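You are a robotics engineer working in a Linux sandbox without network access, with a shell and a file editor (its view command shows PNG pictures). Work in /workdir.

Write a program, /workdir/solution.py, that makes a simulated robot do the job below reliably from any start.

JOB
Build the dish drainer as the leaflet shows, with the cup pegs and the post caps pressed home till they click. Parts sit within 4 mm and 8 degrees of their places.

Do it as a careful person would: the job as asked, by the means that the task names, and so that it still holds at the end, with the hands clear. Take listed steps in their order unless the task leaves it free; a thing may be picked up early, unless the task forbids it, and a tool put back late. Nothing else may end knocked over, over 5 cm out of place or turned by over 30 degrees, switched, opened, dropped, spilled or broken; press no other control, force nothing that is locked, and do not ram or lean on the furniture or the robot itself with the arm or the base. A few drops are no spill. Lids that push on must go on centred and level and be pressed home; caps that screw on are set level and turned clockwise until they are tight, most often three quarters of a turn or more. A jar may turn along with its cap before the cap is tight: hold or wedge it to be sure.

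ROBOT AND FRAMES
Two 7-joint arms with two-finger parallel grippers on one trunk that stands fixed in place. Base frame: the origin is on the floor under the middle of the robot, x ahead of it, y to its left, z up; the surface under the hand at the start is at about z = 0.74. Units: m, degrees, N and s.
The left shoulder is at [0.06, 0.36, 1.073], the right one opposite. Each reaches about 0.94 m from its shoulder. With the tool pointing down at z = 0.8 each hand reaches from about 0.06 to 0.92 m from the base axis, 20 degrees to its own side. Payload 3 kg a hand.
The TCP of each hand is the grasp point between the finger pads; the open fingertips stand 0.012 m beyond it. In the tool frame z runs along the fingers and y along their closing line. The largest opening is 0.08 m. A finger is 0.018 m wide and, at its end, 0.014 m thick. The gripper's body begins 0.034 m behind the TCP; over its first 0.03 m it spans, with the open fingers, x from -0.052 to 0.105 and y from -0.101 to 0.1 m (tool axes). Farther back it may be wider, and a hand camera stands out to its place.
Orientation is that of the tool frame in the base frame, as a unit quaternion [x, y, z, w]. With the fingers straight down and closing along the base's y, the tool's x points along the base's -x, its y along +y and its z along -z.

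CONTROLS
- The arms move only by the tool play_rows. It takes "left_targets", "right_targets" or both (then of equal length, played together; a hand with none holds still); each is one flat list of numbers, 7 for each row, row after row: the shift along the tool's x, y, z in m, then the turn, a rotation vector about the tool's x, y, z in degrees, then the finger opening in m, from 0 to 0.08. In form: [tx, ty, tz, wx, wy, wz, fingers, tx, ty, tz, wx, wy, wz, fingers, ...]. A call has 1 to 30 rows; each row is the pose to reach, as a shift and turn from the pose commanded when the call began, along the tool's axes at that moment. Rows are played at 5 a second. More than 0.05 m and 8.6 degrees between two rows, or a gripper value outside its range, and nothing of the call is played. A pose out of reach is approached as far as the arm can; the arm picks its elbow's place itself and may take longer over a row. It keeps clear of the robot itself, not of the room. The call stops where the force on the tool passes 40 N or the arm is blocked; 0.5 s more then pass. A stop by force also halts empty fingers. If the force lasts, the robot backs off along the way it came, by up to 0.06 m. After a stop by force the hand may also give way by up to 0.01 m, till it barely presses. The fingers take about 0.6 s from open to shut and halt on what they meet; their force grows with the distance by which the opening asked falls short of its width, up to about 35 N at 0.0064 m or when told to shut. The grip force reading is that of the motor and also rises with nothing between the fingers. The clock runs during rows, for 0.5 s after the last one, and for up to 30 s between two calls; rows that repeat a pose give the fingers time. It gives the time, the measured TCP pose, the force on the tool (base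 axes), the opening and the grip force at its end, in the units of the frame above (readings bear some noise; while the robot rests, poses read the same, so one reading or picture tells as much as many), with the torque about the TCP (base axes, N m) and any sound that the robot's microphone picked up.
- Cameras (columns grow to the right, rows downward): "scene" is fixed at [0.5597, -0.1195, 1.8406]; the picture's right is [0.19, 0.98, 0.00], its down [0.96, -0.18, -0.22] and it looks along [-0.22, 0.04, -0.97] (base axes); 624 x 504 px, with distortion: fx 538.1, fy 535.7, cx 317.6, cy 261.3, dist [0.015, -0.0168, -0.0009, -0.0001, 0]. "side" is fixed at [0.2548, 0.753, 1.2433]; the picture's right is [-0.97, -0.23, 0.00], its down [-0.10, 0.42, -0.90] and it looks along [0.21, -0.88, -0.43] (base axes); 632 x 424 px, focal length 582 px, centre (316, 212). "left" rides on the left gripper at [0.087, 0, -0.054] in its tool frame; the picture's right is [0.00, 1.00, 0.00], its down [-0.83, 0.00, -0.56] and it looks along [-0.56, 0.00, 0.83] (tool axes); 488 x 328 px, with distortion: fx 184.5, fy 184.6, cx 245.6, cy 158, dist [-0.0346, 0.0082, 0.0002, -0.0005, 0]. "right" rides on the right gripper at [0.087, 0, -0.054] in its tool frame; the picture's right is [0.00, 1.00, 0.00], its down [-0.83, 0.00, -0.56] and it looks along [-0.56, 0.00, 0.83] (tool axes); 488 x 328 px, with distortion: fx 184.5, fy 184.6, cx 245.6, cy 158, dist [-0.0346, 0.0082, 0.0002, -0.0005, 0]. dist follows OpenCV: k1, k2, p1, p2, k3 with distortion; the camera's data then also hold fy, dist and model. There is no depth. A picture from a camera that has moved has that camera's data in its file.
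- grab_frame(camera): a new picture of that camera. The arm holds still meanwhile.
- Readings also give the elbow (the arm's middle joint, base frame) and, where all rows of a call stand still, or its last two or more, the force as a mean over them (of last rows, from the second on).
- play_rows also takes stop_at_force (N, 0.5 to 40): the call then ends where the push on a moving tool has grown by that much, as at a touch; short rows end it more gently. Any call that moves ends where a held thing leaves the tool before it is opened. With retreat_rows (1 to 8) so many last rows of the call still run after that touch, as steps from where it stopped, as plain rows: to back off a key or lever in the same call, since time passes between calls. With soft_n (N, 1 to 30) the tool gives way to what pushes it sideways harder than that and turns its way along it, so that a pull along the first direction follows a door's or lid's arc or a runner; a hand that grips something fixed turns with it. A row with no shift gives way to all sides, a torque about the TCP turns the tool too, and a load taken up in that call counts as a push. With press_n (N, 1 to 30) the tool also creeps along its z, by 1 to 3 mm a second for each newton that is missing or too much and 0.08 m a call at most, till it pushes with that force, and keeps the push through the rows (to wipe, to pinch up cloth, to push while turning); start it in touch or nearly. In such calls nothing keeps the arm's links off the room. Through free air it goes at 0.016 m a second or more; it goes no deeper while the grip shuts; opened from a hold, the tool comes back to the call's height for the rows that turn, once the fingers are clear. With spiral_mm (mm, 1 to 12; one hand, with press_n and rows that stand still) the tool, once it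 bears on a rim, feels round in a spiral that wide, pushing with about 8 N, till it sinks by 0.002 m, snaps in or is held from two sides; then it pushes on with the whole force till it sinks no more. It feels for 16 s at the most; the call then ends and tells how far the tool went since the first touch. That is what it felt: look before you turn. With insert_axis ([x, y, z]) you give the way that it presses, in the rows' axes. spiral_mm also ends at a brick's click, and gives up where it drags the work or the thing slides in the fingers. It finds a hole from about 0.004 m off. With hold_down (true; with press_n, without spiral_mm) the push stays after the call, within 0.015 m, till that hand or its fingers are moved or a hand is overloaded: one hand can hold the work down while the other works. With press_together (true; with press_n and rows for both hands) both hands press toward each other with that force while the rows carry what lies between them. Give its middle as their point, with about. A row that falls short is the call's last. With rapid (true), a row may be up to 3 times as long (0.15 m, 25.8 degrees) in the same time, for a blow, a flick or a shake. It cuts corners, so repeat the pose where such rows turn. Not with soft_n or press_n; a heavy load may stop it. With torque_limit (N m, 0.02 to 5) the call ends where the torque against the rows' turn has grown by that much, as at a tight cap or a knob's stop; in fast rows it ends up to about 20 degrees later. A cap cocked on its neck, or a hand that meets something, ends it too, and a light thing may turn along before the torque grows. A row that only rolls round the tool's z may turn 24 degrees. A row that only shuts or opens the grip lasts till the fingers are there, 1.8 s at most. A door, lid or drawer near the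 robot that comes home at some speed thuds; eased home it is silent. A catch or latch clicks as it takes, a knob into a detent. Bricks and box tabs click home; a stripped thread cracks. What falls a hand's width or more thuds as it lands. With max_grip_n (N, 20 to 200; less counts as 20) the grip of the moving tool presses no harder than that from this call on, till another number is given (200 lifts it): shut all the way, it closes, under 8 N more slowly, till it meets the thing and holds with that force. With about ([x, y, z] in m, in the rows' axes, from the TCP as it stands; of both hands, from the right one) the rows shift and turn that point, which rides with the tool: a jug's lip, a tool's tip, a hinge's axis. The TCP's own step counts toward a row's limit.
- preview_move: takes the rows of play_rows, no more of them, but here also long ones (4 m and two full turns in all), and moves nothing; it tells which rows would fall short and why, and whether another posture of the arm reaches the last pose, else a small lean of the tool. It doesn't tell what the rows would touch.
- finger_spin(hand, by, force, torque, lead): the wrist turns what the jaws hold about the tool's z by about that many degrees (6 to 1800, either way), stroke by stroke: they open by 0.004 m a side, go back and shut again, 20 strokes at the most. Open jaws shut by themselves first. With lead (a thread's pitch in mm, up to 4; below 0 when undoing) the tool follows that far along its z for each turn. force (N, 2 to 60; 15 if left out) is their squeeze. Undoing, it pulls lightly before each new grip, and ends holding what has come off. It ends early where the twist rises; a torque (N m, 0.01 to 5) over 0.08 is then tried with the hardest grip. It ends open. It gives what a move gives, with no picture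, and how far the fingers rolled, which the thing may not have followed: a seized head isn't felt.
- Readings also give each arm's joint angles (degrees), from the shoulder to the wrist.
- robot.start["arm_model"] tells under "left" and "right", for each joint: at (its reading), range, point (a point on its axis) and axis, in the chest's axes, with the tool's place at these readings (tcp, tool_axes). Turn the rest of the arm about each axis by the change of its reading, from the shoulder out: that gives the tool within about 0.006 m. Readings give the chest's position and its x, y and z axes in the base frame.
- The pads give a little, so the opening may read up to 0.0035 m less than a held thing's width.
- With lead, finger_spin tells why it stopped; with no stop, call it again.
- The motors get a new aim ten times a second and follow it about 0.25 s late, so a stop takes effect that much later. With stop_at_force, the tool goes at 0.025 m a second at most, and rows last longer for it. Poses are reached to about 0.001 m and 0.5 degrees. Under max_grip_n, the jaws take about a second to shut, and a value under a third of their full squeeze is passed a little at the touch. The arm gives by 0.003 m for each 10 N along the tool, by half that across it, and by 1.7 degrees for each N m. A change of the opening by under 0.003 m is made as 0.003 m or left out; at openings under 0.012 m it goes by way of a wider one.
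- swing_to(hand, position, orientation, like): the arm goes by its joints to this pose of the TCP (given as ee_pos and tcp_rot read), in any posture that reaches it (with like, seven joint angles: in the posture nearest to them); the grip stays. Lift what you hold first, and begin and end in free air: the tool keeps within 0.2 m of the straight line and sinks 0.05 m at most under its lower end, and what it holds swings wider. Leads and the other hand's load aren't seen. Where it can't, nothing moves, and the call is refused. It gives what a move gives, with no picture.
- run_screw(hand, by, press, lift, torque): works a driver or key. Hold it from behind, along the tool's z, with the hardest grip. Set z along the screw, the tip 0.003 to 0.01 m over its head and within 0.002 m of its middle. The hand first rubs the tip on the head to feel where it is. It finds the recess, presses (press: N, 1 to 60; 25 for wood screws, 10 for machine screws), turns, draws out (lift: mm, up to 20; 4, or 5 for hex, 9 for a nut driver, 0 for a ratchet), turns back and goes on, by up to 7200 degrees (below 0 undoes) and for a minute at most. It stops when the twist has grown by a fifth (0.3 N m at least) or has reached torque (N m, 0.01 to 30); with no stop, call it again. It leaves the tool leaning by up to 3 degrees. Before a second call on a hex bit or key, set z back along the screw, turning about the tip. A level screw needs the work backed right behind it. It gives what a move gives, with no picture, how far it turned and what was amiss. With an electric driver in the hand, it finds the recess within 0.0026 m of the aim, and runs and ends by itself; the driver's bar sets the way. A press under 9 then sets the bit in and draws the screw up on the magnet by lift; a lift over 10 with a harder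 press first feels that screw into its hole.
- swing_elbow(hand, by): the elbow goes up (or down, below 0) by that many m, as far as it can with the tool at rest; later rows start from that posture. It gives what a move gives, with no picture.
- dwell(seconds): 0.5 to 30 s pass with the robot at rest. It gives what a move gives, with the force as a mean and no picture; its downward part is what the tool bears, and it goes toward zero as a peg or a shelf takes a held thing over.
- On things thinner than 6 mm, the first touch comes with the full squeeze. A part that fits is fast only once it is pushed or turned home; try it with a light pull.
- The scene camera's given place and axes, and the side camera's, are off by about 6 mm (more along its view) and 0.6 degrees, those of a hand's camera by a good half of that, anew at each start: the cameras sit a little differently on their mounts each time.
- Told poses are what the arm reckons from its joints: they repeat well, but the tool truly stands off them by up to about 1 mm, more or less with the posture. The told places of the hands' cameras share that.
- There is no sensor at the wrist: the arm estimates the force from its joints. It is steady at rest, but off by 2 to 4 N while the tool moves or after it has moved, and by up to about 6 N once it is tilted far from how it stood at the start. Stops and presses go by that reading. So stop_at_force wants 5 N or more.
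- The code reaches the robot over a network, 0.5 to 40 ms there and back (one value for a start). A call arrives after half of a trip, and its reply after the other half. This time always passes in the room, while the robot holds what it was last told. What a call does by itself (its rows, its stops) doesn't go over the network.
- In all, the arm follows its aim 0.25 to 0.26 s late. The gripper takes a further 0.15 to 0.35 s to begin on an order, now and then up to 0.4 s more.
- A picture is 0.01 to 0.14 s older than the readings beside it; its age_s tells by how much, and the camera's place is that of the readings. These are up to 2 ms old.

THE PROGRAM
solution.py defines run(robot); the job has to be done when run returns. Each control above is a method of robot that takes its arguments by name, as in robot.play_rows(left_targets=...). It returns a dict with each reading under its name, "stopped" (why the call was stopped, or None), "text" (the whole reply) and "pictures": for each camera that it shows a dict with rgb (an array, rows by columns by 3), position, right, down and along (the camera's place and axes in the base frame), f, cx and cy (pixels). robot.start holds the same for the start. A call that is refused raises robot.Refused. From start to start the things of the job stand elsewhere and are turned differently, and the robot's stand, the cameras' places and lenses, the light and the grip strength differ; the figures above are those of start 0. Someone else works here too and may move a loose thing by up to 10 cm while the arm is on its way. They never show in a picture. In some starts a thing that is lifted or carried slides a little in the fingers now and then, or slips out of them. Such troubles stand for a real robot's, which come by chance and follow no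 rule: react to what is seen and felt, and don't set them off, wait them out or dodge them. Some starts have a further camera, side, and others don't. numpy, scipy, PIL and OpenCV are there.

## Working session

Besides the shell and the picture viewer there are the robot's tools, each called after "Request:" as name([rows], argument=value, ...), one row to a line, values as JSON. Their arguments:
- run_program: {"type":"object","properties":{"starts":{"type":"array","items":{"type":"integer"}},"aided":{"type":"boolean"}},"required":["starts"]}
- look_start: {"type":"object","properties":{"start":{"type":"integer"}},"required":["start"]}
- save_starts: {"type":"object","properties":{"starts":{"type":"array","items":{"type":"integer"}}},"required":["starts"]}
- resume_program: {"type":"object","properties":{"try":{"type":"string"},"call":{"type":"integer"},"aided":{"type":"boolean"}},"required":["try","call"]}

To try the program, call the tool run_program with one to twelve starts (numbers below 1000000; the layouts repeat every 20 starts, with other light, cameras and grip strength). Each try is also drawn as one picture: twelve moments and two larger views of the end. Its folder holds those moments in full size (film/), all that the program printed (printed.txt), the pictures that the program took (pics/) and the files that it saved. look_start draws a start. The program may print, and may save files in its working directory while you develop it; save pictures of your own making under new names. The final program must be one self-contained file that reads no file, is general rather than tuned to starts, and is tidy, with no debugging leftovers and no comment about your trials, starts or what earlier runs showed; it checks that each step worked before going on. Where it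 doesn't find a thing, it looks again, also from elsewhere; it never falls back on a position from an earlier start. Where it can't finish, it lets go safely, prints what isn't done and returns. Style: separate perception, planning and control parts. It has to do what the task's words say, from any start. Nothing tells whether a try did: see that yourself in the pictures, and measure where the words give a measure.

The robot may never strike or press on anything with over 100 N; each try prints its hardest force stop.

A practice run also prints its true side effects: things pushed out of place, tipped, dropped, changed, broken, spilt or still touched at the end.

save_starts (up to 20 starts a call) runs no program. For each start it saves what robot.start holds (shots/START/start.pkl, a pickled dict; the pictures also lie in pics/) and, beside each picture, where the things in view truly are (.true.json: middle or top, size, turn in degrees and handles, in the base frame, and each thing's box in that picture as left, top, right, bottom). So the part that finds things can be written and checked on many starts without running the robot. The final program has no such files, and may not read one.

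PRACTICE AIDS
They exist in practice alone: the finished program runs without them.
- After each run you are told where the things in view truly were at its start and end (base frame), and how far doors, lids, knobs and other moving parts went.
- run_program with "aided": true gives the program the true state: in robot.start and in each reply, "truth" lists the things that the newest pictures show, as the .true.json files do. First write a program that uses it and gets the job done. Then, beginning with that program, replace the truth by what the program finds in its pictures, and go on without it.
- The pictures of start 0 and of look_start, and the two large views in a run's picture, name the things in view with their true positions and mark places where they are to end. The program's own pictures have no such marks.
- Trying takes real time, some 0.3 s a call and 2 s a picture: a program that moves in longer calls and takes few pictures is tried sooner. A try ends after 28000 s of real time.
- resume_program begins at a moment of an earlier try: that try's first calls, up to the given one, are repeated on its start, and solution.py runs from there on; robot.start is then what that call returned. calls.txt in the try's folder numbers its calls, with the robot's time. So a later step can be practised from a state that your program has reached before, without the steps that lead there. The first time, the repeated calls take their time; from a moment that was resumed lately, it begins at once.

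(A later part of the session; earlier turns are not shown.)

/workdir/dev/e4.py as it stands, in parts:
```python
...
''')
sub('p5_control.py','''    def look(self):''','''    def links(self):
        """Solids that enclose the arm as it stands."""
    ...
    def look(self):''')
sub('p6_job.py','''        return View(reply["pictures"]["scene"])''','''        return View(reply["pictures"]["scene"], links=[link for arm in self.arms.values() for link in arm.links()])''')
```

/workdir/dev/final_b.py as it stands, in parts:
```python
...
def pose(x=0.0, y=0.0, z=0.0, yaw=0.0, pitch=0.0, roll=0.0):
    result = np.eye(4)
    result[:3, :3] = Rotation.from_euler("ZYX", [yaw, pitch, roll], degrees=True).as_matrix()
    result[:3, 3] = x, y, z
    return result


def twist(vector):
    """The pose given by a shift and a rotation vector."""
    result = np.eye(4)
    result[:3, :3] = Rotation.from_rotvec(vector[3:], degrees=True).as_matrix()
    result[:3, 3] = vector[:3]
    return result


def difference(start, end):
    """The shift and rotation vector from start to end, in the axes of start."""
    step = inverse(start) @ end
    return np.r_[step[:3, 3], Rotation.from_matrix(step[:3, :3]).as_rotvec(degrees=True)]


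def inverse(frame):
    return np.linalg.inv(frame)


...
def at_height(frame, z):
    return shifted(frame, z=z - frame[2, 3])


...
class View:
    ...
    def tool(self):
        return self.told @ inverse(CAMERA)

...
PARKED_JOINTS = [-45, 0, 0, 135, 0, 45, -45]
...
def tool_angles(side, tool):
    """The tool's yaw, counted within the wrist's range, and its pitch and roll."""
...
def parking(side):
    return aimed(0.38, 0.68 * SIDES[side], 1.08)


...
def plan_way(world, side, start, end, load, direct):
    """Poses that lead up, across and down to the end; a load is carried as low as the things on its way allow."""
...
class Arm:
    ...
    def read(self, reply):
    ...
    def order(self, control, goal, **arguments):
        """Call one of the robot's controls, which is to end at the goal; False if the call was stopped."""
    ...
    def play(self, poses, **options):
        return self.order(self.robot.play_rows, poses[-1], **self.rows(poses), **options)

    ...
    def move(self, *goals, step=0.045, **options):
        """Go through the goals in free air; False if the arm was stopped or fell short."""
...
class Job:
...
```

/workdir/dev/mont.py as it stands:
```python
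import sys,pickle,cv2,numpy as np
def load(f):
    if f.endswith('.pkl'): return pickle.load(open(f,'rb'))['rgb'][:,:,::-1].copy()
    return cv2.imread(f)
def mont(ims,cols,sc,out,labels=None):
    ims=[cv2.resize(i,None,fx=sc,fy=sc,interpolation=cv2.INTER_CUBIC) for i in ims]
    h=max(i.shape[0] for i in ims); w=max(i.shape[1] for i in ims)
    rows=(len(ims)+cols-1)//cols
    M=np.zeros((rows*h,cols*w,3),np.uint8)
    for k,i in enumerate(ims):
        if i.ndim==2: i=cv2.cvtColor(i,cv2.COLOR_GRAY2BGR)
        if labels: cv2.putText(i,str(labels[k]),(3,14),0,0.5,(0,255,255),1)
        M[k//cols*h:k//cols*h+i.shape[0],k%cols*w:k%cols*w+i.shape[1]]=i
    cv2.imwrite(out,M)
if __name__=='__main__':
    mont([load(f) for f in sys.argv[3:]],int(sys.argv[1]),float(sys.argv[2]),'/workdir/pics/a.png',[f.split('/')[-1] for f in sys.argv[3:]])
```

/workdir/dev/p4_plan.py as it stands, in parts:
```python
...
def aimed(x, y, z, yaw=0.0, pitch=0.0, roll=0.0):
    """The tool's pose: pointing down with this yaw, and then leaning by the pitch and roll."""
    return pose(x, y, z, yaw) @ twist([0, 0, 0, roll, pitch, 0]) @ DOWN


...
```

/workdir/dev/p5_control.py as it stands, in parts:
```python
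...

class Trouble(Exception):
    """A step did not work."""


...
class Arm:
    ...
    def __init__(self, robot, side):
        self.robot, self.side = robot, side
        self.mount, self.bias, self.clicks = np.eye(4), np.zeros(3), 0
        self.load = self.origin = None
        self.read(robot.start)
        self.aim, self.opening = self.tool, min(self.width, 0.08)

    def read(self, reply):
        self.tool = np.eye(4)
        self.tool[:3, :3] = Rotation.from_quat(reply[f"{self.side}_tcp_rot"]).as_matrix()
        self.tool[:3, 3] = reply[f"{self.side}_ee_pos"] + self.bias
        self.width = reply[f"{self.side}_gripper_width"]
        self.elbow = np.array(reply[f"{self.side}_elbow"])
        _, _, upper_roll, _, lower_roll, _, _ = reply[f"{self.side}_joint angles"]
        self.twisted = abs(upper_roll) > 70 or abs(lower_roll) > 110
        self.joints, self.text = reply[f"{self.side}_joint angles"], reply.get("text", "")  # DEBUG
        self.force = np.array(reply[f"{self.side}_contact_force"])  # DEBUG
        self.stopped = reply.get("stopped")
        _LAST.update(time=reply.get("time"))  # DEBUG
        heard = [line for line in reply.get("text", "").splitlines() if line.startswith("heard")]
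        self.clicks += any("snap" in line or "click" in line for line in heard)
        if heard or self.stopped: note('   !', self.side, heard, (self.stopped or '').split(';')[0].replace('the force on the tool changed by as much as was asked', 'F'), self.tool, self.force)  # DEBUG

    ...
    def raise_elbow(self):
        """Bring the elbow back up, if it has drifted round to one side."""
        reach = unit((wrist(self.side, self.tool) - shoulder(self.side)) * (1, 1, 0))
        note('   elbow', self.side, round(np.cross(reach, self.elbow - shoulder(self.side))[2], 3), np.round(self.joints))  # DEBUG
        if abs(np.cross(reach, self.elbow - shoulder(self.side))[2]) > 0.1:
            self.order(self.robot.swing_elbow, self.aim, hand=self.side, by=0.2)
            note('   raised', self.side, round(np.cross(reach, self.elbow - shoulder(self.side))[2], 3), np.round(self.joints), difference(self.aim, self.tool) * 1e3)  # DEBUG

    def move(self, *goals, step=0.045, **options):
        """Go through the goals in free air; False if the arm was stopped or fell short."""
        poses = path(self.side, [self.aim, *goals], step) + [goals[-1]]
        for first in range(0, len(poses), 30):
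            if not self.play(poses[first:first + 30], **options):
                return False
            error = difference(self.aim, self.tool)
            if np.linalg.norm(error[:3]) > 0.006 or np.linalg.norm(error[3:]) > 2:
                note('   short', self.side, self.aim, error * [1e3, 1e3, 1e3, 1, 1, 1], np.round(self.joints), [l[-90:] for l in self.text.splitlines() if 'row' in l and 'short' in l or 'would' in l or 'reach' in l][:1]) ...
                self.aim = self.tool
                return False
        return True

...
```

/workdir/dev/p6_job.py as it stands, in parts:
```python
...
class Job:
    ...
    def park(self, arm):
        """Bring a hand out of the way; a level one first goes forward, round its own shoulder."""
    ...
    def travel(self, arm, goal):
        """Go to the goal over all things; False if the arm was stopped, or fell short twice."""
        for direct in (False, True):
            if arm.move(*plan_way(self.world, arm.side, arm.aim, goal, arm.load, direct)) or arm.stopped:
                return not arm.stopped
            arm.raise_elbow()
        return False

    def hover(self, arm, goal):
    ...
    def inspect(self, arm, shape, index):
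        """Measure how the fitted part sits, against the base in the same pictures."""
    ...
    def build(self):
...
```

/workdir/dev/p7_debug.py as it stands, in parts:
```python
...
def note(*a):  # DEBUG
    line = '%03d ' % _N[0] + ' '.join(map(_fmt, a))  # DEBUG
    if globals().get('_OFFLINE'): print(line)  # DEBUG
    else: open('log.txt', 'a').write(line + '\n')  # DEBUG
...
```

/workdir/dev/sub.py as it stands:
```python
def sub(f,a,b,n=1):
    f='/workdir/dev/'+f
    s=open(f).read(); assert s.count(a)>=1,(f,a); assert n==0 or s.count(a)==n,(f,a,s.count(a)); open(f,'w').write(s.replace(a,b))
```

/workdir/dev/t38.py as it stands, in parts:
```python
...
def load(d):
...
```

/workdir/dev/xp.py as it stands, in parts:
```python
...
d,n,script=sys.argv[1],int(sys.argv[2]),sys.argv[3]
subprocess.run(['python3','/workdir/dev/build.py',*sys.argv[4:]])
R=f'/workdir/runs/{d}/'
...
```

```bash
cd /workdir && P=runs/050_start83/pics; python3 dev/mont.py 4 0.8 $P/127_right.png $P/133_left.png $P/139_left.png $P/143_right.png $P/145_right.png $P/149_right.png $P/151_right.png $P/154_right.png $P/156_right.png $P/159_right.png; cp pics/a.png pics/a83.png; P=runs/050_start85/pics;  python3 dev/mont.py 4 0.8 $P/212_left.png $P/232_right.png $P/245_left.png $P/253_left.png $P/256_left.png $P/258_left.png $P/260_left.png $P/262_left.png $P/264_left.png $P/267_left.png $P/269_left.png $P/272_left.png; cp pics/a.png pics/a85.png; ls runs/050_start83/film; grep -n grab runs/050_start85/calls.txt | tail -3; sed -n 536,611p dev/p4_plan.py; cat dev/p7_debug.py; cat dev/build.py
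```

```text
00_0s.png
01_36s.png
02_91s.png
03_134s.png
04_201s.png
05_341s.png
06_531s.png
07_758s.png
08_1012s.png
09_1199s.png
10_1414s.png
11_1617s.png
229:229 530.2 s grab_frame
231:231 533.8 s grab_frame
234:234 540.4 s grab_frame


def track(corners):
    """Points 1 cm apart along a level way."""
    legs = zip(corners, corners[1:])
    return np.concatenate([a + np.outer(spaced(0, 1, CELL / (np.linalg.norm(b - a) + 1e-6)), b - a) for a, b in legs])


def path(side, corners, step=0.045, turn=8.0):
    """Poses on straight lines from corner to corner, turning the way that the wrist's range allows."""
    stations, tools = [np.r_[tool[:3, 3], tool_angles(side, tool)] for tool in corners], []
    for first, change in zip(stations, np.diff(stations, axis=0)):
        count = int(max(np.linalg.norm(change[:3]) / step, np.linalg.norm(change[3:]) / turn)) + 1
        tools += [aimed(*(first + change * k / count)) for k in range(1, count + 1)]
    return tools


def clear_heights(world, tools, load=None):
    """For each pose, the TCP's height at which the hand and its load clear what lies under and near them."""
    tops, step = np.r_[world.tops(), world.clutter], 0.004
    ground = np.full(table_grid(step, 0).shape[:2], TABLE + 0.01, np.float32)
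    np.maximum.at(ground, cells(tops, step), tops[:, 2])
    ground = cv2.dilate(ground, cv2.getStructuringElement(cv2.MORPH_ELLIPSE, (11, 11)))
    carried = np.r_[HAND_POINTS, load.points] if load else HAND_POINTS
    hanging = [carry(at_height(tool, 0), carried) for tool in tools]
    return np.array([(ground[cells(points, step)] - points[:, 2]).max() for points in hanging]) + 0.035


def over_all(world, tool, load=None):
    """The pose, raised if need be to clear what lies under it."""
    return at_height(tool, max(tool[2, 3], clear_heights(world, [tool], load)[0])) if world else tool


def plan_views(world, side, point, height, spread):
    """Poses that show a point from several sides; the hand keeps back from what would force it up."""
    tools = []
    for x, y in point[:2] + spread * np.array([(-0.3, 0), (-1.2, 0.8), (0.1, 1), (0.1, -1), (-1.2, -0.8)]):
        choices = {back: over_all(world, viewpoint(side, x - back, y, height, 0, 15 - 200 * back))
                   for back in (0, 0.05, 0.1)}
        tools.append(choices[min(choices, key=lambda back: (choices[back] @ CAMERA)[2, 3] + 0.7 * back)])
    return tools


def plan_route(world, side, start, end):
    """The corners of a way for a load: round tall things, among which a fallen part is out of reach."""
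    tops = np.r_[world.tops(), world.clutter]
    tall = cKDTree(tops[tops[:, 2] > TABLE + 0.06, :2])
    facing = pose(*world.base[:2, 3], 1.0, wrap(heading(world.base), 180))
    lane = [facing @ pose(x, y) @ DOWN for x, y in LANE]
    lane = [tool[:2, 3] for tool in lane if 0.22 < stretch(side, tool) < 0.66]
    detours = [lane[first:last][::way] for first in range(len(lane)) for last in range(first, len(lane) + 1)
               for way in (1, -1)]

    def cost(corners):
        points = track(corners)
        return (1 + 5 * np.clip(2 - tall.query(points)[0] / 0.04, 0, 1)).sum()

    return min(([start[:2, 3], *detour, end[:2, 3]] for detour in detours), key=cost)


def plan_way(world, side, start, end, load, direct):
    """Poses that lead up, across and down to the end; a load is carried as low as the things on its way allow."""
    corners = [start[:2, 3], end[:2, 3]]
    if load and load.shape not in (HOOP, RAIL) and not direct:
        corners = plan_route(world, side, start, end)
    angles = np.linspace(tool_angles(side, start), tool_angles(side, end), len(corners))
    height = max(start[2, 3], end[2, 3])
    way = [aimed(*corner, height, *angle) for corner, angle in zip(corners, angles)]
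    tools = [within_reach(side, tool, 0.012) for tool in way[:1] + path(side, way, 0.025)]
    heights = clear_heights(world, tools, load) if world else np.zeros(len(tools))
    if not load:
        return [within_reach(side, at_height(tool, max(height, *heights)), 0.012) for tool in way] + [end]
    heights[[0, -1]] = np.maximum(heights[[0, -1]], (start[2, 3], end[2, 3]))
    ramps = 0.025 * np.abs(np.arange(len(tools)) - np.arange(len(tools))[:, None])
    note('  route', np.array(corners).ravel(), np.round((heights - ramps).max(1)[::2], 2))  # DEBUG
    return [at_height(tool, z) for tool, z in zip(tools, (heights - ramps).max(1))] + [end]


import pickle, time  # DEBUG
_LAST = {}  # DEBUG
_CFG = dict()  # DEBUG
_N = [0]  # DEBUG
def _fmt(a):  # DEBUG
    if isinstance(a, Fit): return '%s|%.2f,%d' % (_fmt(a.pose), a.support, a.count)  # DEBUG
    if isinstance(a, Stand): return '[%.1f t%d o%.0f]' % (a.cost, a.turn, a.opening * 1e3)  # DEBUG
    if isinstance(a, np.ndarray) and a.shape == (4, 4): return '(%.4f %.4f %.4f %.1f)' % (*a[:3, 3], heading(a))  # DEBUG
    if isinstance(a, np.ndarray): return '[' + ' '.join('%.3g' % round(x, 4 if np.abs(a).max() < .1 else 2) for x in a.ravel()) + ']'  # DEBUG
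    if isinstance(a, list): return '[' + ' '.join(map(_fmt, a)) + ']'  # DEBUG
    return str(a)  # DEBUG
def note(*a):  # DEBUG
    line = '%03d ' % _N[0] + ' '.join(map(_fmt, a))  # DEBUG
    if globals().get('_OFFLINE'): print(line)  # DEBUG
    else: open('log.txt', 'a').write(line + '\n')  # DEBUG
def keep(reply, cam, arm):  # DEBUG
    _N[0] += 1; picture = reply['pictures'][cam]  # DEBUG
    p = {k: v for k, v in picture.items() if k != 'rgb'}; p['png'] = cv2.imencode('.png', picture['rgb'])[1]  # DEBUG
    p['truth'] = reply.get('truth'); _LAST['truth'] = _LAST.get('truth', [])[-4:] + [p['truth'] or []]; p['time'] = _LAST.get('time')  # DEBUG
    if arm: p.update(w=arm.width, mount=arm.mount, side=arm.side)  # DEBUG
    pickle.dump(p, open('v%03d.pkl' % _N[0], 'wb'))  # DEBUG
def dump(name, w):  # DEBUG
    pickle.dump(dict(base=w.base, racks=[r.pose for r in w.racks], loose=[(p.shape.name, p.pose) for p in w.loose], built=[(s.name, i) for (s, i), p in w.built.items() if p[2, 3] > 0], holes={s.name: h for s, h in w.holes.items()}, table=w.table, bench=w.bench, clutter=w.clutter, leaflet=w.leaflet), open(name + '.pkl', 'wb'))  # DEBUG
def debug_hold(view, shape, held, tag):  # DEBUG
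    pickle.dump((shape.name, held, tag), open('h%03d.pkl' % _N[0], 'wb'))  # DEBUG
_RNG = []  # DEBUG
def debug_arm_drop(arm, part, giver):  # DEBUG
    shape = part.shape; _LAST['part'] = part  # DEBUG
    if not _RNG: _RNG.append(np.random.default_rng(int(abs(arm.robot.start['pictures'].get('scene', {'position': [0]})['position'][0]) * 1e4) + _CFG.get('seed', 0)))  # DEBUG
    arm.fuse = None  # DEBUG
    if not giver and _RNG[0].random() < _CFG.get(shape.name.split()[1], 0) and _LAST.get('n', 0) < _CFG.get('most', 99) and _N[0] > 25: arm.fuse = _RNG[0].uniform(0.06, _CFG.get('far', 0.6))  # DEBUG
def debug_drop(arm, poses, options):  # DEBUG
    if not arm.load or getattr(arm, 'fuse', None) is None: return  # DEBUG
    last = arm.aim  # DEBUG
    for k, p in enumerate(poses):  # DEBUG
        arm.fuse -= np.linalg.norm(p[:3, 3] - last[:3, 3]); last = p  # DEBUG
        if arm.fuse < 0 or (options and k == 4):  # DEBUG
            rows = np.array(list(arm.rows(poses[:k + 3]).values())[0]).reshape(-1, 7); rows[k:, 6] = arm.width + 0.012  # DEBUG
            arm.read(arm.robot.play_rows(**{arm.side + '_targets': rows.ravel().tolist()}))  # DEBUG
            shape, arm.aim, arm.load, arm.fuse, arm.origin = arm.load.shape, arm.tool, None, None, None; _LAST['n'] = _LAST.get('n', 0) + 1  # DEBUG
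            note('INJECT', p); raise Missed(shape, arm.tool[:3, 3])  # DEBUG
def debug_truth(part):  # DEBUG
    ts = [t for ts in _LAST.get('truth', []) for t in ts if t['name'] == part.shape.name]  # DEBUG
    t = min(ts, key=lambda t: np.linalg.norm(part.middle - t['centre']), default=None)  # DEBUG
    return t and 'true %s %s' % (_fmt((part.middle - t['centre']) * 1e3), t.get('tilt'))  # DEBUG
import glob,sys,re
s=''.join(open(f).read() for f in sorted(glob.glob('/workdir/dev/p[0-9]_*.py')))
if 'final' in sys.argv:
    s=''.join(l for l in s.splitlines(True) if not l.rstrip().endswith('# DEBUG')).rstrip()+'\n'
if 'same' in sys.argv:
    s=''.join(l for l in s.splitlines(True) if l.strip()!='arm.look()  # DEBUG')
s=s.replace('_CFG = dict()','_CFG = dict(%s)'%', '.join(a for a in sys.argv[1:] if '=' in a))
compile(s,'solution.py','exec')
open('/workdir/solution.py','w').write(s); print(len(s.splitlines()),'lines')
```

View /workdir/pics/a83.png

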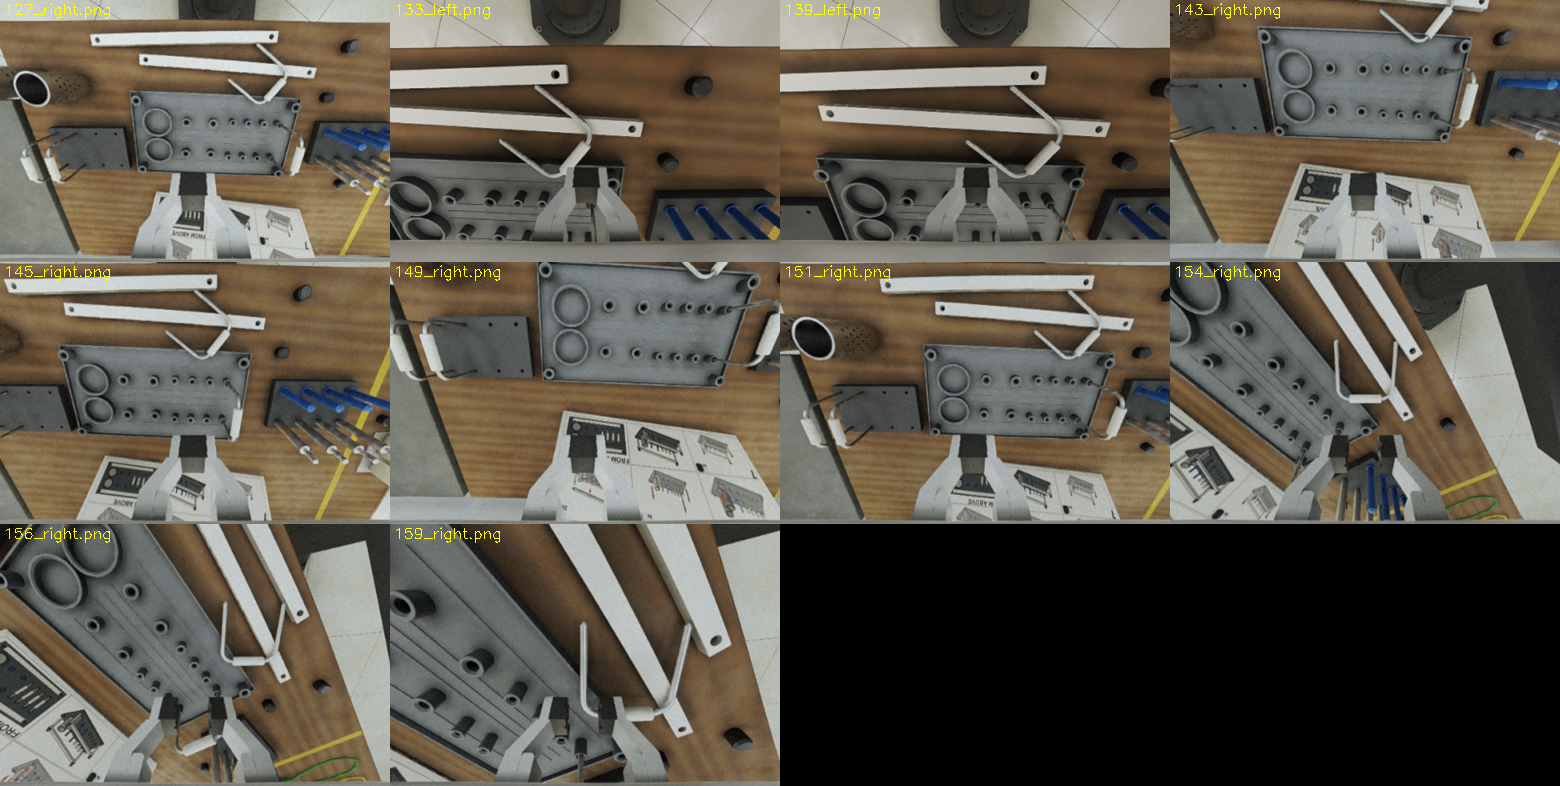

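View /workdir/pics/a85.png

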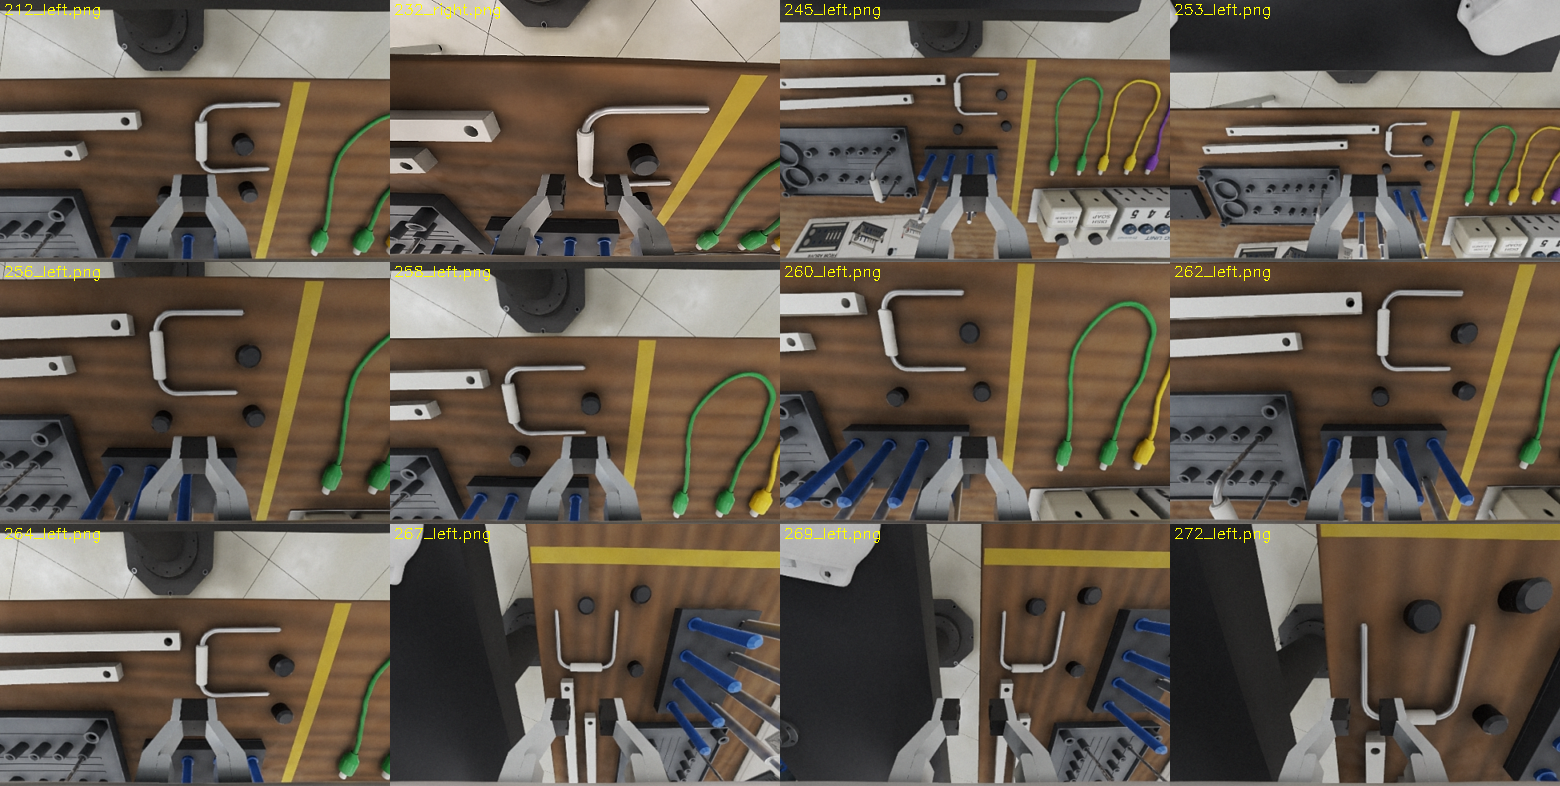

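```bash
cd /workdir && sed -n 232,262p runs/050_start85/calls.txt | tr '\n' ';'; cat > solution.py <<'E'
def run(robot):
    print(robot.start["text"])
    print(robot.start["stopped"])
    for cam in ("scene", "right", "left"):
        robot.grab_frame(camera=cam)
E
```

```text
232 535.2 s play_rows;233 540.4 s play_rows;234 540.4 s grab_frame;235 541.4 s play_rows;236 543.5 s play_rows;237 545.0 s play_rows;238 548.0 s play_rows;239 550.3 s play_rows;240 551.3 s swing_elbow;241 554.6 s play_rows;242 557.8 s play_rows;243 558.8 s play_rows;244 561.6 s play_rows;245 562.5 s play_rows;246 565.8 s play_rows;247 566.7 s play_rows;248 569.4 s play_rows;249 571.7 s play_rows;250 572.5 s swing_elbow;251 576.8 s play_rows;252 577.7 s play_rows;253 578.4 s play_rows;254 582.8 s play_rows;255 583.7 s play_rows;256 593.3 s play_rows;257 594.3 s play_rows;258 595.0 s play_rows;259 603.4 s play_rows;260 604.3 s play_rows;261 605.0 s play_rows;262 613.2 s play_rows;
```

Request:
resume_program(try="050_start83", call=141)

```text
start 83: the program ran to its end; ended at 317 s after 3 calls; force stops 0; side effects: dr hoop1 is still touched; picture: runs/051_start83/film.png
truly, at the start (base frame, m): drainer base middle [0.535, -0.078, 0.755], turned -92.0 degrees; plate hoop middle [0.566, -0.301, 0.791], turned -90.0 degrees; corner post middle [0.586, 0.319, 0.809], turned -90.0 degrees; plate hoop middle [0.566, -0.347, 0.791], turned -90.0 degrees; corner post middle [0.586, 0.273, 0.809], turned -90.0 degrees; plate hoop middle [0.566, -0.393, 0.791], turned -90.0 degrees; corner post middle [0.586, 0.227, 0.809], turned -90.0 degrees; plate hoop middle [0.566, -0.439, 0.791], turned -90.0 degrees; corner post middle [0.586, 0.181, 0.809], turned -90.0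 degrees; cutlery pot middle [0.418, -0.371, 0.79], turned -70.0 degrees; side rail middle [0.331, -0.141, 0.747], turned -89.0 degrees; cutlery pot middle [0.408, -0.451, 0.79], turned -4.0 degrees; side rail middle [0.39, -0.053, 0.747], turned -94.0 degrees; cup peg middle [0.516, 0.319, 0.792], turned -90.0 degrees; post cap middle [0.441, 0.169, 0.749], turned 51.0 degrees; cup peg middle [0.516, 0.273, 0.792], turned -90.0 degrees
truly, at the end (base frame, m): drainer base middle [0.535, -0.078, 0.755], turned -92.0 degrees; plate hoop middle [0.541, 0.064, 0.797], turned -92.0 degrees; corner post middle [0.586, 0.319, 0.809], turned -90.0 degrees; plate hoop middle [0.359, 0.212, 0.819], turned 25.0 degrees; corner post middle [0.586, 0.273, 0.809], turned -90.0 degrees; plate hoop middle [0.566, -0.393, 0.791], turned -90.0 degrees; corner post middle [0.586, 0.227, 0.809], turned -90.0 degrees; plate hoop middle [0.566, -0.439, 0.791], turned -90.0 degrees; corner post middle [0.586, 0.181, 0.809], turned -90.0 degrees; cutlery pot middle [0.418, -0.371, 0.79], turned -70.0 degrees; side rail middle [0.331, -0.141, 0.747], turned -89.0 degrees; cutlery pot middle [0.408, -0.451, 0.79], turned -4.0 degrees; side rail middle [0.38, -0.052, 0.747], turned -94.0 degrees; cup peg middle [0.516, 0.319, 0.792], turned -90.0 degrees; post cap middle [0.441, 0.169, 0.749], turned 51.0 degrees; cup peg middle [0.516, 0.273, 0.792], turned -90.0 degrees
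time: 316.8
left_ee_pos: [0.3783, 0.6804, 1.0797]
left_tcp_rot: [-0.003, 1.0, 0.001, 0.0]
left_contact_force: [-0.9, 0.9, -1.9]
left_wrist_torque: [-0.05, -0.06, -0.18]
left_gripper_width: 0.0
left_grip_force: 31.8
left_joint angles: [-34.0, -17.2, -10.5, 135.7, -3.6, 61.3, -42.0]
left_elbow: [0.0381, 0.364, 1.3991]
right_ee_pos: [0.3709, 0.1704, 0.8275]
right_tcp_rot: [-0.234, 0.954, 0.05, 0.183]
right_contact_force: [-1.8, -1.1, 0.1]
right_wrist_torque: [-0.02, -0.12, -0.09]
right_gripper_width: 0.0047
right_grip_force: 40.9
right_joint angles: [70.3, 47.0, -5.8, 83.9, 163.5, -32.9, -128.1]
right_elbow: [0.1651, -0.0928, 1.228]
right hand out of reach, approached as far as the arm can: row 2 (row 2: joint 5, 6 at its end (1 is at the shoulder); short by 0.012 m and 7.0 degrees)
right joints allow a turn about the tool's z of: [240.0, -80.0]
chest position: [-0.0, 0.0, 1.0729]
chest axes: [[1.0, 0.0, 0.0], [0.0, 1.0, 0.0], [0.0, 0.0, 1.0]]
None
```

```bash
cd /workdir && sed -n 23,88p dev/p4_plan.py; python3 - <<'E'
import pickle
s=pickle.load(open('shots/0/start.pkl','rb'))
for side in ('left','right'):
    m=s['arm_model'][side]
    for j in (m['joints'] if 'joints' in m else m): print(j)
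    print({k:v for k,v in m.items() if k!='joints'})
E
python3 - <<'E'
s=open('/workdir/dev/final_b.py').read()
s=s[:s.index('def run(robot):')]+'''
def run(robot):
    job = Job(robot)
    side = "right"
    arm = job.arms[side]
    arm.opening = 0.0
    def show(tag):
        r = robot.dwell(seconds=0.5)
        print(tag, r[side+"_ee_pos"], np.round(tool_angles(side, arm.tool)), r[side+"_joint angles"], arm.twisted)
        return r
    def swing(goal, like):
        try:
            kw = dict(like=like) if like is not None else {}
            arm.order(robot.swing_to, goal, hand=side, position=goal[:3, 3].tolist(), orientation=Rotation.from_matrix(goal[:3, :3]).as_quat().tolist(), **kw)
            return True
        except Trouble as t:
            print("REFUSED", t)
    show("start")
    print(arm.move(at_height(arm.aim, 1.0)))
    show("up")
    goal = parking(side)
    for direct in (0, 1):
        print(arm.move(*plan_way(None, side, arm.aim, goal, None, direct)))
        show("travel")
    print(arm.move(at_height(arm.aim, max(arm.aim[2, 3], goal[2, 3]))))
    r = show("up")
    if not swing(goal, PARKED_JOINTS):
        q = r[side+"_joint angles"]
        like = list(q[:4]) + [q[4] - 180 * np.sign(q[4]), -q[5], q[6] - 180 * np.sign(q[6])]
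        print(like)
        swing(arm.aim, like)
        show("flip")
        swing(goal, PARKED_JOINTS)
    show("end")
'''
open('/workdir/solution.py','w').write(s)
E
```

```text
def shoulder(side):
    return np.array([0.06, 0.36 * SIDES[side], 1.073])


def bearing(side, tool):
    x, y, _ = tool[:3, 3] - shoulder(side)
    return np.degrees(np.arctan2(y, x))


def aimed(x, y, z, yaw=0.0, pitch=0.0, roll=0.0):
    """The tool's pose: pointing down with this yaw, and then leaning by the pitch and roll."""
    return pose(x, y, z, yaw) @ twist([0, 0, 0, roll, pitch, 0]) @ DOWN


def tool_angles(side, tool):
    """The tool's yaw, counted within the wrist's range, and its pitch and roll."""
    _, _, z, w = Rotation.from_matrix((tool @ DOWN)[:3, :3]).as_quat()
    yaw = 2 * np.degrees(np.arctan2(z, w))
    roll, pitch = difference(pose(yaw=yaw), tool @ DOWN)[3:5]
    middle = bearing(side, tool) - 45 * SIDES[side]
    return np.array([middle + wrap(yaw - middle), pitch, roll])


def wrist(side, tool):
    """The middle of the wrist, which lies behind the hand and toward the shoulder."""
    behind = carry(tool, [0, 0, -0.21])
    toward = shoulder(side) - behind
    return behind + 0.088 * unit(toward - tool[:3, 2] * (toward @ tool[:3, 2]))


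def stretch(side, tool):
    return np.linalg.norm(wrist(side, tool) - shoulder(side))


def strain(side, tool):
    """How awkward a pose is for the arm; infinite if it is out of reach."""
    yaw, towards = tool_angles(side, tool)[0], bearing(side, tool)
    near, far = sorted((stretch(side, tool), stretch(side, shifted(tool, z=0.12))))
    hand = carry(tool, [(0, 0, 0), (0, 0, -0.2)])[:, :2] - shoulder(OTHER[side])[:2]
    crosses = np.linalg.norm(hand, axis=1).min() < 0.3 or (hand[:, 1] * SIDES[side]).min() < -0.1
    if abs(yaw - towards + 45 * SIDES[side]) > 150 or near < 0.205 or far > 0.71 or crosses:
        return np.inf
    return abs(yaw - towards / 3) / 90 + max(0.24 - near, far - 0.66, 0) * 50


def within_reach(side, tool, reserve=0.03):
    """The pose, drawn toward the shoulder or away from it as far as the arm needs."""
    out = pose(yaw=bearing(side, tool))[:3, 0] * 0.01
    while stretch(side, tool) > 0.715 - reserve:
        tool = shifted(tool, *-out)
    while stretch(side, tool) < 0.205 + reserve:
        tool = shifted(tool, *out)
    return tool


def parking(side):
    return aimed(0.38, 0.68 * SIDES[side], 1.08)


def viewpoint(side, x, y, height, yaw=0, pitch=0):
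    """The tool's pose that puts its camera at this height over a place on the table."""
    tool = pose(x, y, TABLE + height, yaw, pitch) @ DOWN @ pose(*-CAMERA[:3, 3])
    return within_reach(side, tool)


at
range
point
axis
slides
tcp
tool_axes
{'at': [3.88, 3.33, 3.14, 118.29, -0.22, 58.38, 7.1], 'range': [[-164.0, 164.0], [-99.0, 99.0], [-164.0, 164.0], [6.0, 174.0], [-164.0, 164.0], [-33.0, 179.0], [-209.0, 119.0]], 'point': [[0.06, 0.36, 0.0], [0.06, 0.36, 0.0], [0.0783, 0.3588, 0.3155], [0.1601, 0.3487, 0.3107], [0.5275, 0.3031, 0.1797], [0.5275, 0.3031, 0.1797], [0.6148, 0.2921, 0.0727]], 'axis': [[0.0, 0.0, -1.0], [0.0677, 0.9977, 0.0], [-0.058, 0.0039, -0.9983], [0.1221, 0.9925, -0.0032], [-0.845, 0.1056, 0.5242], [0.1241, 0.9923, 0.0001], [-0.0002, -0.0001, 1.0]], 'slides': [False, False, False, False, False, False, False], 'tcp': [0.6149, 0.2922, -0.0273], 'tool_axes': [[-1.0, 0.0006, -0.0002], [0.0006, 1.0, 0.0001], [0.0002, 0.0001, -1.0]]}
at
range
point
axis
slides
tcp
tool_axes
{'at': [13.06, 4.17, 5.47, 125.02, -0.51, 50.84, 18.86], 'range': [[-164.0, 164.0], [-99.0, 99.0], [-164.0, 164.0], [6.0, 174.0], [-164.0, 164.0], [-33.0, 179.0], [-209.0, 119.0]], 'point': [[0.06, -0.36, 0.0], [0.06, -0.36, 0.0], [0.0824, -0.3548, 0.3152], [0.1604, -0.3286, 0.3092], [0.4917, -0.2164, 0.1306], [0.4917, -0.2164, 0.1306], [0.575, -0.188, 0.0236]], 'axis': [[0.0, 0.0, 1.0], [-0.226, 0.9741, 0.0], [0.0708, 0.0164, 0.9974], [-0.3176, 0.9482, 0.0069], [0.7337, 0.2504, -0.6317], [-0.3229, 0.9464, 0.0], [-0.0003, -0.0001, -1.0]], 'slides': [False, False, False, False, False, False, False], 'tcp': [0.5749, -0.188, -0.0764], 'tool_axes': [[-1.0, 0.0004, 0.0003], [0.0004, 1.0, -0.0001], [-0.0003, -0.0001, -1.0]]}
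```

Request:
resume_program(try="050_start83", call=141)

```text
start 83: the program ran to its end; ended at 327 s after 14 calls; force stops 0; side effects: dr hoop1 is still touched; picture: runs/052_start83/film.png
truly, at the start (base frame, m): drainer base middle [0.535, -0.078, 0.755], turned -92.0 degrees; plate hoop middle [0.566, -0.301, 0.791], turned -90.0 degrees; corner post middle [0.586, 0.319, 0.809], turned -90.0 degrees; plate hoop middle [0.566, -0.347, 0.791], turned -90.0 degrees; corner post middle [0.586, 0.273, 0.809], turned -90.0 degrees; plate hoop middle [0.566, -0.393, 0.791], turned -90.0 degrees; corner post middle [0.586, 0.227, 0.809], turned -90.0 degrees; plate hoop middle [0.566, -0.439, 0.791], turned -90.0 degrees; corner post middle [0.586, 0.181, 0.809], turned -90.0 degrees; cutlery pot middle [0.418, -0.371, 0.79], turned -70.0 degrees; side rail middle [0.331, -0.141, 0.747], turned -89.0 degrees; cutlery pot middle [0.408, -0.451, 0.79], turned -4.0 degrees; side rail middle [0.39, -0.053, 0.747], turned -94.0 degrees; cup peg middle [0.516, 0.319, 0.792], turned -90.0 degrees; post cap middle [0.441, 0.169, 0.749], turned 51.0 degrees; cup peg middle [0.516, 0.273, 0.792], turned -90.0 degrees
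truly, at the end (base frame, m): drainer base middle [0.535, -0.078, 0.755], turned -92.0 degrees; plate hoop middle [0.541, 0.064, 0.797], turned -92.0 degrees; corner post middle [0.586, 0.319, 0.809], turned -90.0 degrees; plate hoop middle [0.358, 0.207, 0.861], turned 27.0 degrees; corner post middle [0.586, 0.273, 0.809], turned -90.0 degrees; plate hoop middle [0.566, -0.393, 0.791], turned -90.0 degrees; corner post middle [0.586, 0.227, 0.809], turned -90.0 degrees; plate hoop middle [0.566, -0.439, 0.791], turned -90.0 degrees; corner post middle [0.586, 0.181, 0.809], turned -90.0 degrees; cutlery pot middle [0.418, -0.371, 0.79], turned -70.0 degrees; side rail middle [0.331, -0.141, 0.747], turned -89.0 degrees; cutlery pot middle [0.408, -0.451, 0.79], turned -4.0 degrees; side rail middle [0.38, -0.052, 0.747], turned -94.0 degrees; cup peg middle [0.516, 0.319, 0.792], turned -90.0 degrees; post cap middle [0.441, 0.169, 0.749], turned 51.0 degrees; cup peg middle [0.516, 0.273, 0.792], turned -90.0 degrees
start [0.371, 0.1704, 0.8274] [ 28. -22.   1.] [70.3, 47.0, -5.8, 83.9, 163.5, -32.8, -128.1] True
False
up [0.3705, 0.1685, 0.8384] [ 28. -22.   1.] [70.2, 45.3, -5.6, 85.3, 163.0, -32.8, -127.8] True
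False
travel [0.37, 0.1672, 0.8492] [ 27. -23.   1.] [70.0, 43.7, -5.4, 86.3, 162.7, -32.9, -127.6] True
False
travel [0.3704, 0.1665, 0.8595] [ 28. -23.   1.] [69.5, 42.1, -4.8, 87.3, 162.3, -32.9, -128.0] True
False
up [0.3701, 0.1653, 0.8691] [ 28. -23.   2.] [69.3, 40.7, -4.5, 88.2, 161.9, -33.0, -127.9] True
REFUSED a move was refused: it found no way there; nothing moved
[69.3, 40.7, -4.5, 88.2, np.float64(-18.099999999999994), 33.0, np.float64(52.099999999999994)]
REFUSED a move was refused: it found no way there; nothing moved
flip [0.3701, 0.1653, 0.8691] [ 28. -23.   2.] [69.3, 40.7, -4.5, 88.2, 161.9, -33.0, -127.9] True
REFUSED a move was refused: it found no way there; nothing moved
end [0.3701, 0.1653, 0.8691] [ 28. -23.   2.] [69.3, 40.7, -4.5, 88.2, 161.9, -33.0, -127.9] True
```

```bash
cd /workdir && sed -n 20,96p dev/p0_head.py; cat > dev/x6.py <<'X'
import sys
s=open('/workdir/dev/final_b.py').read()
s=s[:s.index('def run(robot):')]+'''
MODEL = %r
def fk(side, q):
    m = MODEL[side]
    T = pose(0, 0, 1.073)
    for at, p, a, x in zip(m["at"], m["point"], m["axis"], q):
        T = T @ pose(*p) @ twist(np.r_[0, 0, 0, np.array(a) * (x - at)]) @ pose(*-np.array(p))
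    return T

def run(robot):
    job = Job(robot)
    side = %r
    arm = job.arms[side]
    arm.opening = 0.0
    def show(tag):
        r = robot.dwell(seconds=0.5)
        print(tag, r[side+"_ee_pos"], np.round(tool_angles(side, arm.tool)), r[side+"_joint angles"], arm.twisted)
        return np.array(r[side+"_joint angles"])
    def swing(goal, like):
        try:
            kw = dict(like=like) if like is not None else {}
            arm.order(robot.swing_to, goal, hand=side, position=goal[:3, 3].tolist(), orientation=Rotation.from_matrix(goal[:3, :3]).as_quat().tolist(), **kw)
            return True
        except Trouble as t:
            print("REFUSED", t)
    def by_joints(q, goal):
        n = int(np.abs(goal - q).max() / 4) + 1
        poses = [fk(side, q + (goal - q) * k / n) @ inverse(fk(side, q)) @ arm.tool for k in range(1, n + 1)]
        poses.append(poses[-1])
        arm.aim = arm.tool
        for first in range(0, len(poses), 30):
            arm.play(poses[first:first + 30])
        print("  err", np.round(difference(arm.aim, arm.tool), 3))
        arm.aim = arm.tool
    q = show("start")
''' % ({k:{n:v[n] for n in ('at','point','axis')} for k,v in __import__('pickle').load(open('/workdir/shots/0/start.pkl','rb'))['arm_model'].items() if k in('left','right')}, sys.argv[1])
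s+=sys.stdin.read()
open('/workdir/solution.py','w').write(s)
X
python3 dev/x6.py right <<'E'
    g = q.copy(); g[1] -= 20; g[4] = np.clip(g[4], -150, 150); g[5] = max(g[5], -20)
    by_joints(q, g)
    q = show("eased")
    goal = parking(side)
    like = list(q[:4]) + [q[4] - 180 * np.sign(q[4]), -q[5], q[6] - 180 * np.sign(q[6])]
    if not swing(goal, PARKED_JOINTS) and not swing(arm.aim, like):
        g = q.copy(); g[5] = 35
        by_joints(q, g)
        q = show("through")
        if not swing(goal, PARKED_JOINTS):
            g = q.copy(); g[6] += g[4]; g[4] = 0
            by_joints(q, g)
            q = show("cone")
            swing(goal, PARKED_JOINTS)
    show("end")
E
```

```text
MM = 0.001


def pose(x=0.0, y=0.0, z=0.0, yaw=0.0, pitch=0.0, roll=0.0):
    result = np.eye(4)
    result[:3, :3] = Rotation.from_euler("ZYX", [yaw, pitch, roll], degrees=True).as_matrix()
    result[:3, 3] = x, y, z
    return result


def twist(vector):
    """The pose given by a shift and a rotation vector."""
    result = np.eye(4)
    result[:3, :3] = Rotation.from_rotvec(vector[3:], degrees=True).as_matrix()
    result[:3, 3] = vector[:3]
    return result


def difference(start, end):
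    """The shift and rotation vector from start to end, in the axes of start."""
    step = inverse(start) @ end
    return np.r_[step[:3, 3], Rotation.from_matrix(step[:3, :3]).as_rotvec(degrees=True)]


def inverse(frame):
    return np.linalg.inv(frame)


def carry(frame, points):
    return np.asarray(points) @ frame[:3, :3].T + frame[:3, 3]


def shifted(frame, x=0.0, y=0.0, z=0.0):
    return pose(x, y, z) @ frame


def at_height(frame, z):
    return shifted(frame, z=z - frame[2, 3])


def heading(frame):
    return np.degrees(np.arctan2(frame[1, 0], frame[0, 0]))


def tilt(frame):
    return np.degrees(np.arccos(np.clip(frame[2, 2], -1, 1)))


def upright(frame):
    return pose(*frame[:3, 3], heading(frame))


def about(height, change):
    return pose(z=height) @ change @ pose(z=-height)


def wrap(angle, period=360.0):
    return (angle + period / 2) % period - period / 2


def apart(one, other):
    """The level distance between two poses."""
    return np.linalg.norm(one[:2, 3] - other[:2, 3])


def unit(vectors):
    return vectors / np.maximum(np.linalg.norm(vectors, axis=-1, keepdims=True), 1e-12)


def spaced(low, high, step):
    return np.linspace(low, high, max(2, int(np.ceil((high - low) / step)) + 1))


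def lattice(*lines):
    return np.array(list(itertools.product(*lines)))
```

Request:
resume_program(try="050_start83", call=141)

```text
start 83: the program ran to its end; ended at 331 s after 9 calls; force stops 0; side effects: dr hoop1 is still touched; picture: runs/053_start83/film.png
truly, at the start (base frame, m): drainer base middle [0.535, -0.078, 0.755], turned -92.0 degrees; plate hoop middle [0.566, -0.301, 0.791], turned -90.0 degrees; corner post middle [0.586, 0.319, 0.809], turned -90.0 degrees; plate hoop middle [0.566, -0.347, 0.791], turned -90.0 degrees; corner post middle [0.586, 0.273, 0.809], turned -90.0 degrees; plate hoop middle [0.566, -0.393, 0.791], turned -90.0 degrees; corner post middle [0.586, 0.227, 0.809], turned -90.0 degrees; plate hoop middle [0.566, -0.439, 0.791], turned -90.0 degrees; corner post middle [0.586, 0.181, 0.809], turned -90.0 degrees; cutlery pot middle [0.418, -0.371, 0.79], turned -70.0 degrees; side rail middle [0.331, -0.141, 0.747], turned -89.0 degrees; cutlery pot middle [0.408, -0.451, 0.79], turned -4.0 degrees; side rail middle [0.39, -0.053, 0.747], turned -94.0 degrees; cup peg middle [0.516, 0.319, 0.792], turned -90.0 degrees; post cap middle [0.441, 0.169, 0.749], turned 51.0 degrees; cup peg middle [0.516, 0.273, 0.792], turned -90.0 degrees
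truly, at the end (base frame, m): drainer base middle [0.535, -0.078, 0.755], turned -92.0 degrees; plate hoop middle [0.541, 0.064, 0.797], turned -92.0 degrees; corner post middle [0.586, 0.319, 0.809], turned -90.0 degrees; plate hoop middle [0.382, -0.638, 1.069], turned 1.0 degrees; corner post middle [0.586, 0.273, 0.809], turned -90.0 degrees; plate hoop middle [0.566, -0.393, 0.791], turned -90.0 degrees; corner post middle [0.586, 0.227, 0.809], turned -90.0 degrees; plate hoop middle [0.566, -0.439, 0.791], turned -90.0 degrees; corner post middle [0.586, 0.181, 0.809], turned -90.0 degrees; cutlery pot middle [0.418, -0.371, 0.79], turned -70.0 degrees; side rail middle [0.331, -0.141, 0.747], turned -89.0 degrees; cutlery pot middle [0.408, -0.451, 0.79], turned -4.0 degrees; side rail middle [0.38, -0.052, 0.747], turned -94.0 degrees; cup peg middle [0.516, 0.319, 0.792], turned -90.0 degrees; post cap middle [0.441, 0.169, 0.749], turned 51.0 degrees; cup peg middle [0.516, 0.273, 0.792], turned -90.0 degrees
start [0.371, 0.1704, 0.8274] [ 28. -22.   1.] [70.3, 47.0, -5.8, 83.9, 163.5, -32.8, -128.1] True
  err [-0.    -0.001  0.    -0.358  0.183  0.154]
eased [0.4304, 0.2523, 1.0784] [ 38. -52.  12.] [63.3, 26.6, 4.8, 86.1, 135.8, -21.1, -116.2] True
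REFUSED a move was refused: it found no way there; nothing moved
REFUSED a move was refused: it found no way there; nothing moved
  err [ 0.001 -0.     0.     0.151 -0.097 -0.236]
through [0.3452, 0.4054, 1.1952] [ 66. -86.  40.] [56.5, 27.0, 13.4, 85.9, 135.1, 33.2, -119.5] True
end [0.3798, -0.6802, 1.0798] [ 0.  0. -0.] [-43.4, -16.6, -1.4, 135.4, -0.6, 61.3, -44.6] False
```

```bash
cd /workdir/dev && mkdir -p old14 && cp p?_*.py old14/ && python3 - <<'E'
import pickle
s=pickle.load(open('/workdir/shots/0/start.pkl','rb')); print([k for k in s if 'chest' in k], s['chest position'])
from sub import sub
import inspect; print(inspect.getsource(sub))
E
```

```text
['chest position', 'chest axes'] [-0.0001, -0.0001, 1.0731]
def sub(f,a,b,n=1):
    f='/workdir/dev/'+f
    s=open(f).read(); assert s.count(a)>=1,(f,a); assert n==0 or s.count(a)==n,(f,a,s.count(a)); open(f,'w').write(s.replace(a,b))
```

```bash
cd /workdir/dev && python3 - <<'E'
from sub import sub
sub('p4_plan.py','''def stretch(side, tool):''','''def arm_motion(model, joints):
    """How the hand is carried along when the joints of the arm's model are turned to these angles."""
    motion = np.eye(4)
    for angle, start, point, axis in zip(joints, model["at"], model["point"], model["axis"]):
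        hinge = pose(*point)
        motion = motion @ hinge @ twist(np.r_[0, 0, 0, (angle - start) * np.array(axis)]) @ inverse(hinge)
    return motion


def stretch(side, tool):''')
sub('p5_control.py','''        self.robot, self.side = robot, side
''','''        self.robot, self.side = robot, side
        self.model, self.chest = robot.start["arm_model"][side], pose(*robot.start["chest position"])
''')
sub('p5_control.py','''        _, _, upper_roll, _, lower_roll, _, _ = reply[f"{self.side}_joint angles"]
        self.twisted = abs(upper_roll) > 70 or abs(lower_roll) > 110
        self.joints, self.text = reply[f"{self.side}_joint angles"], reply.get("text", "")  # DEBUG
''','''        self.joints = np.array(reply[f"{self.side}_joint angles"])
        self.twisted = abs(self.joints[UPPER_ROLL]) > 70 or abs(self.joints[LOWER_ROLL]) > 110
        self.text = reply.get("text", "")  # DEBUG
''')
sub('p5_control.py','''class Trouble(Exception):''','''SHOULDER_BEND, UPPER_ROLL, LOWER_ROLL, WRIST_BEND, HAND_ROLL = 1, 2, 4, 5, 6


class Trouble(Exception):''')
sub('p5_control.py','''    def move(self, *goals, step=0.045, **options):''','''    def turn_joints(self, angles):
        """Move the tool the way that it goes as the named joints turn to these angles; False if stopped."""
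        goal = [angles.get(joint, angle) for joint, angle in enumerate(self.joints)]
        motions = [self.chest @ arm_motion(self.model, joints) for joints in np.linspace(self.joints, goal, 30)]
        poses = [motion @ inverse(motions[0]) @ self.aim for motion in motions[1:]]
        self.play(poses + poses[-1:])
        self.aim = self.tool
        note('   turned', self.side, self.tool, np.round(self.joints))  # DEBUG
        return not self.stopped

    def unwind(self):
        """Bring back a wrist that has flipped over: rise, bend it the right way, and roll it round."""
        shoulder_bend, roll, bend = self.joints[[SHOULDER_BEND, LOWER_ROLL, WRIST_BEND]]
        if abs(roll) < 90 or bend > 0:
            return
        rise = np.clip(100 * (1.0 - self.tool[2, 3]), 0, 25)
        if (self.turn_joints({SHOULDER_BEND: shoulder_bend - rise, LOWER_ROLL: 0.9 * roll, WRIST_BEND: bend + 10})
                and self.turn_joints({WRIST_BEND: 35})):
            both = self.joints[LOWER_ROLL] + self.joints[HAND_ROLL]
            self.turn_joints({LOWER_ROLL: 0, HAND_ROLL: np.clip(both, -190, 100)})

    def move(self, *goals, step=0.045, **options):''')
sub('p6_job.py','''                return not arm.stopped
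            arm.raise_elbow()
''','''                return not arm.stopped
            arm.unwind()
            arm.raise_elbow()
''')
E
cat > x7.py <<'X'
import sys,pickle,subprocess
subprocess.run(['python3','/workdir/dev/build.py','same'])
s=open('/workdir/solution.py').read()
m=pickle.load(open('/workdir/shots/0/start.pkl','rb'))['arm_model']
s=s.replace('def run(robot):','def old_run(robot):')+'''
_OFFLINE = True
def run(robot):
    robot.start["arm_model"] = %r
    job = Job(robot)
    side = %r
    arm = job.arms[side]
    arm.opening = 0.0
    def show(tag):
        print(tag, np.round(arm.tool[:3, 3], 3), np.round(tool_angles(side, arm.tool)), arm.joints, arm.width)
    show("start")
''' % (m, sys.argv[1]) + sys.stdin.read()
open('/workdir/solution.py','w').write(s)
X
python3 x7.py right <<'E'
    print(job.travel(arm, aimed(0.37, 0.17, 0.86, 28, -15)))
    show("there")
    job.park(arm)
    show("parked")
E
```

```text
2632 lines
```

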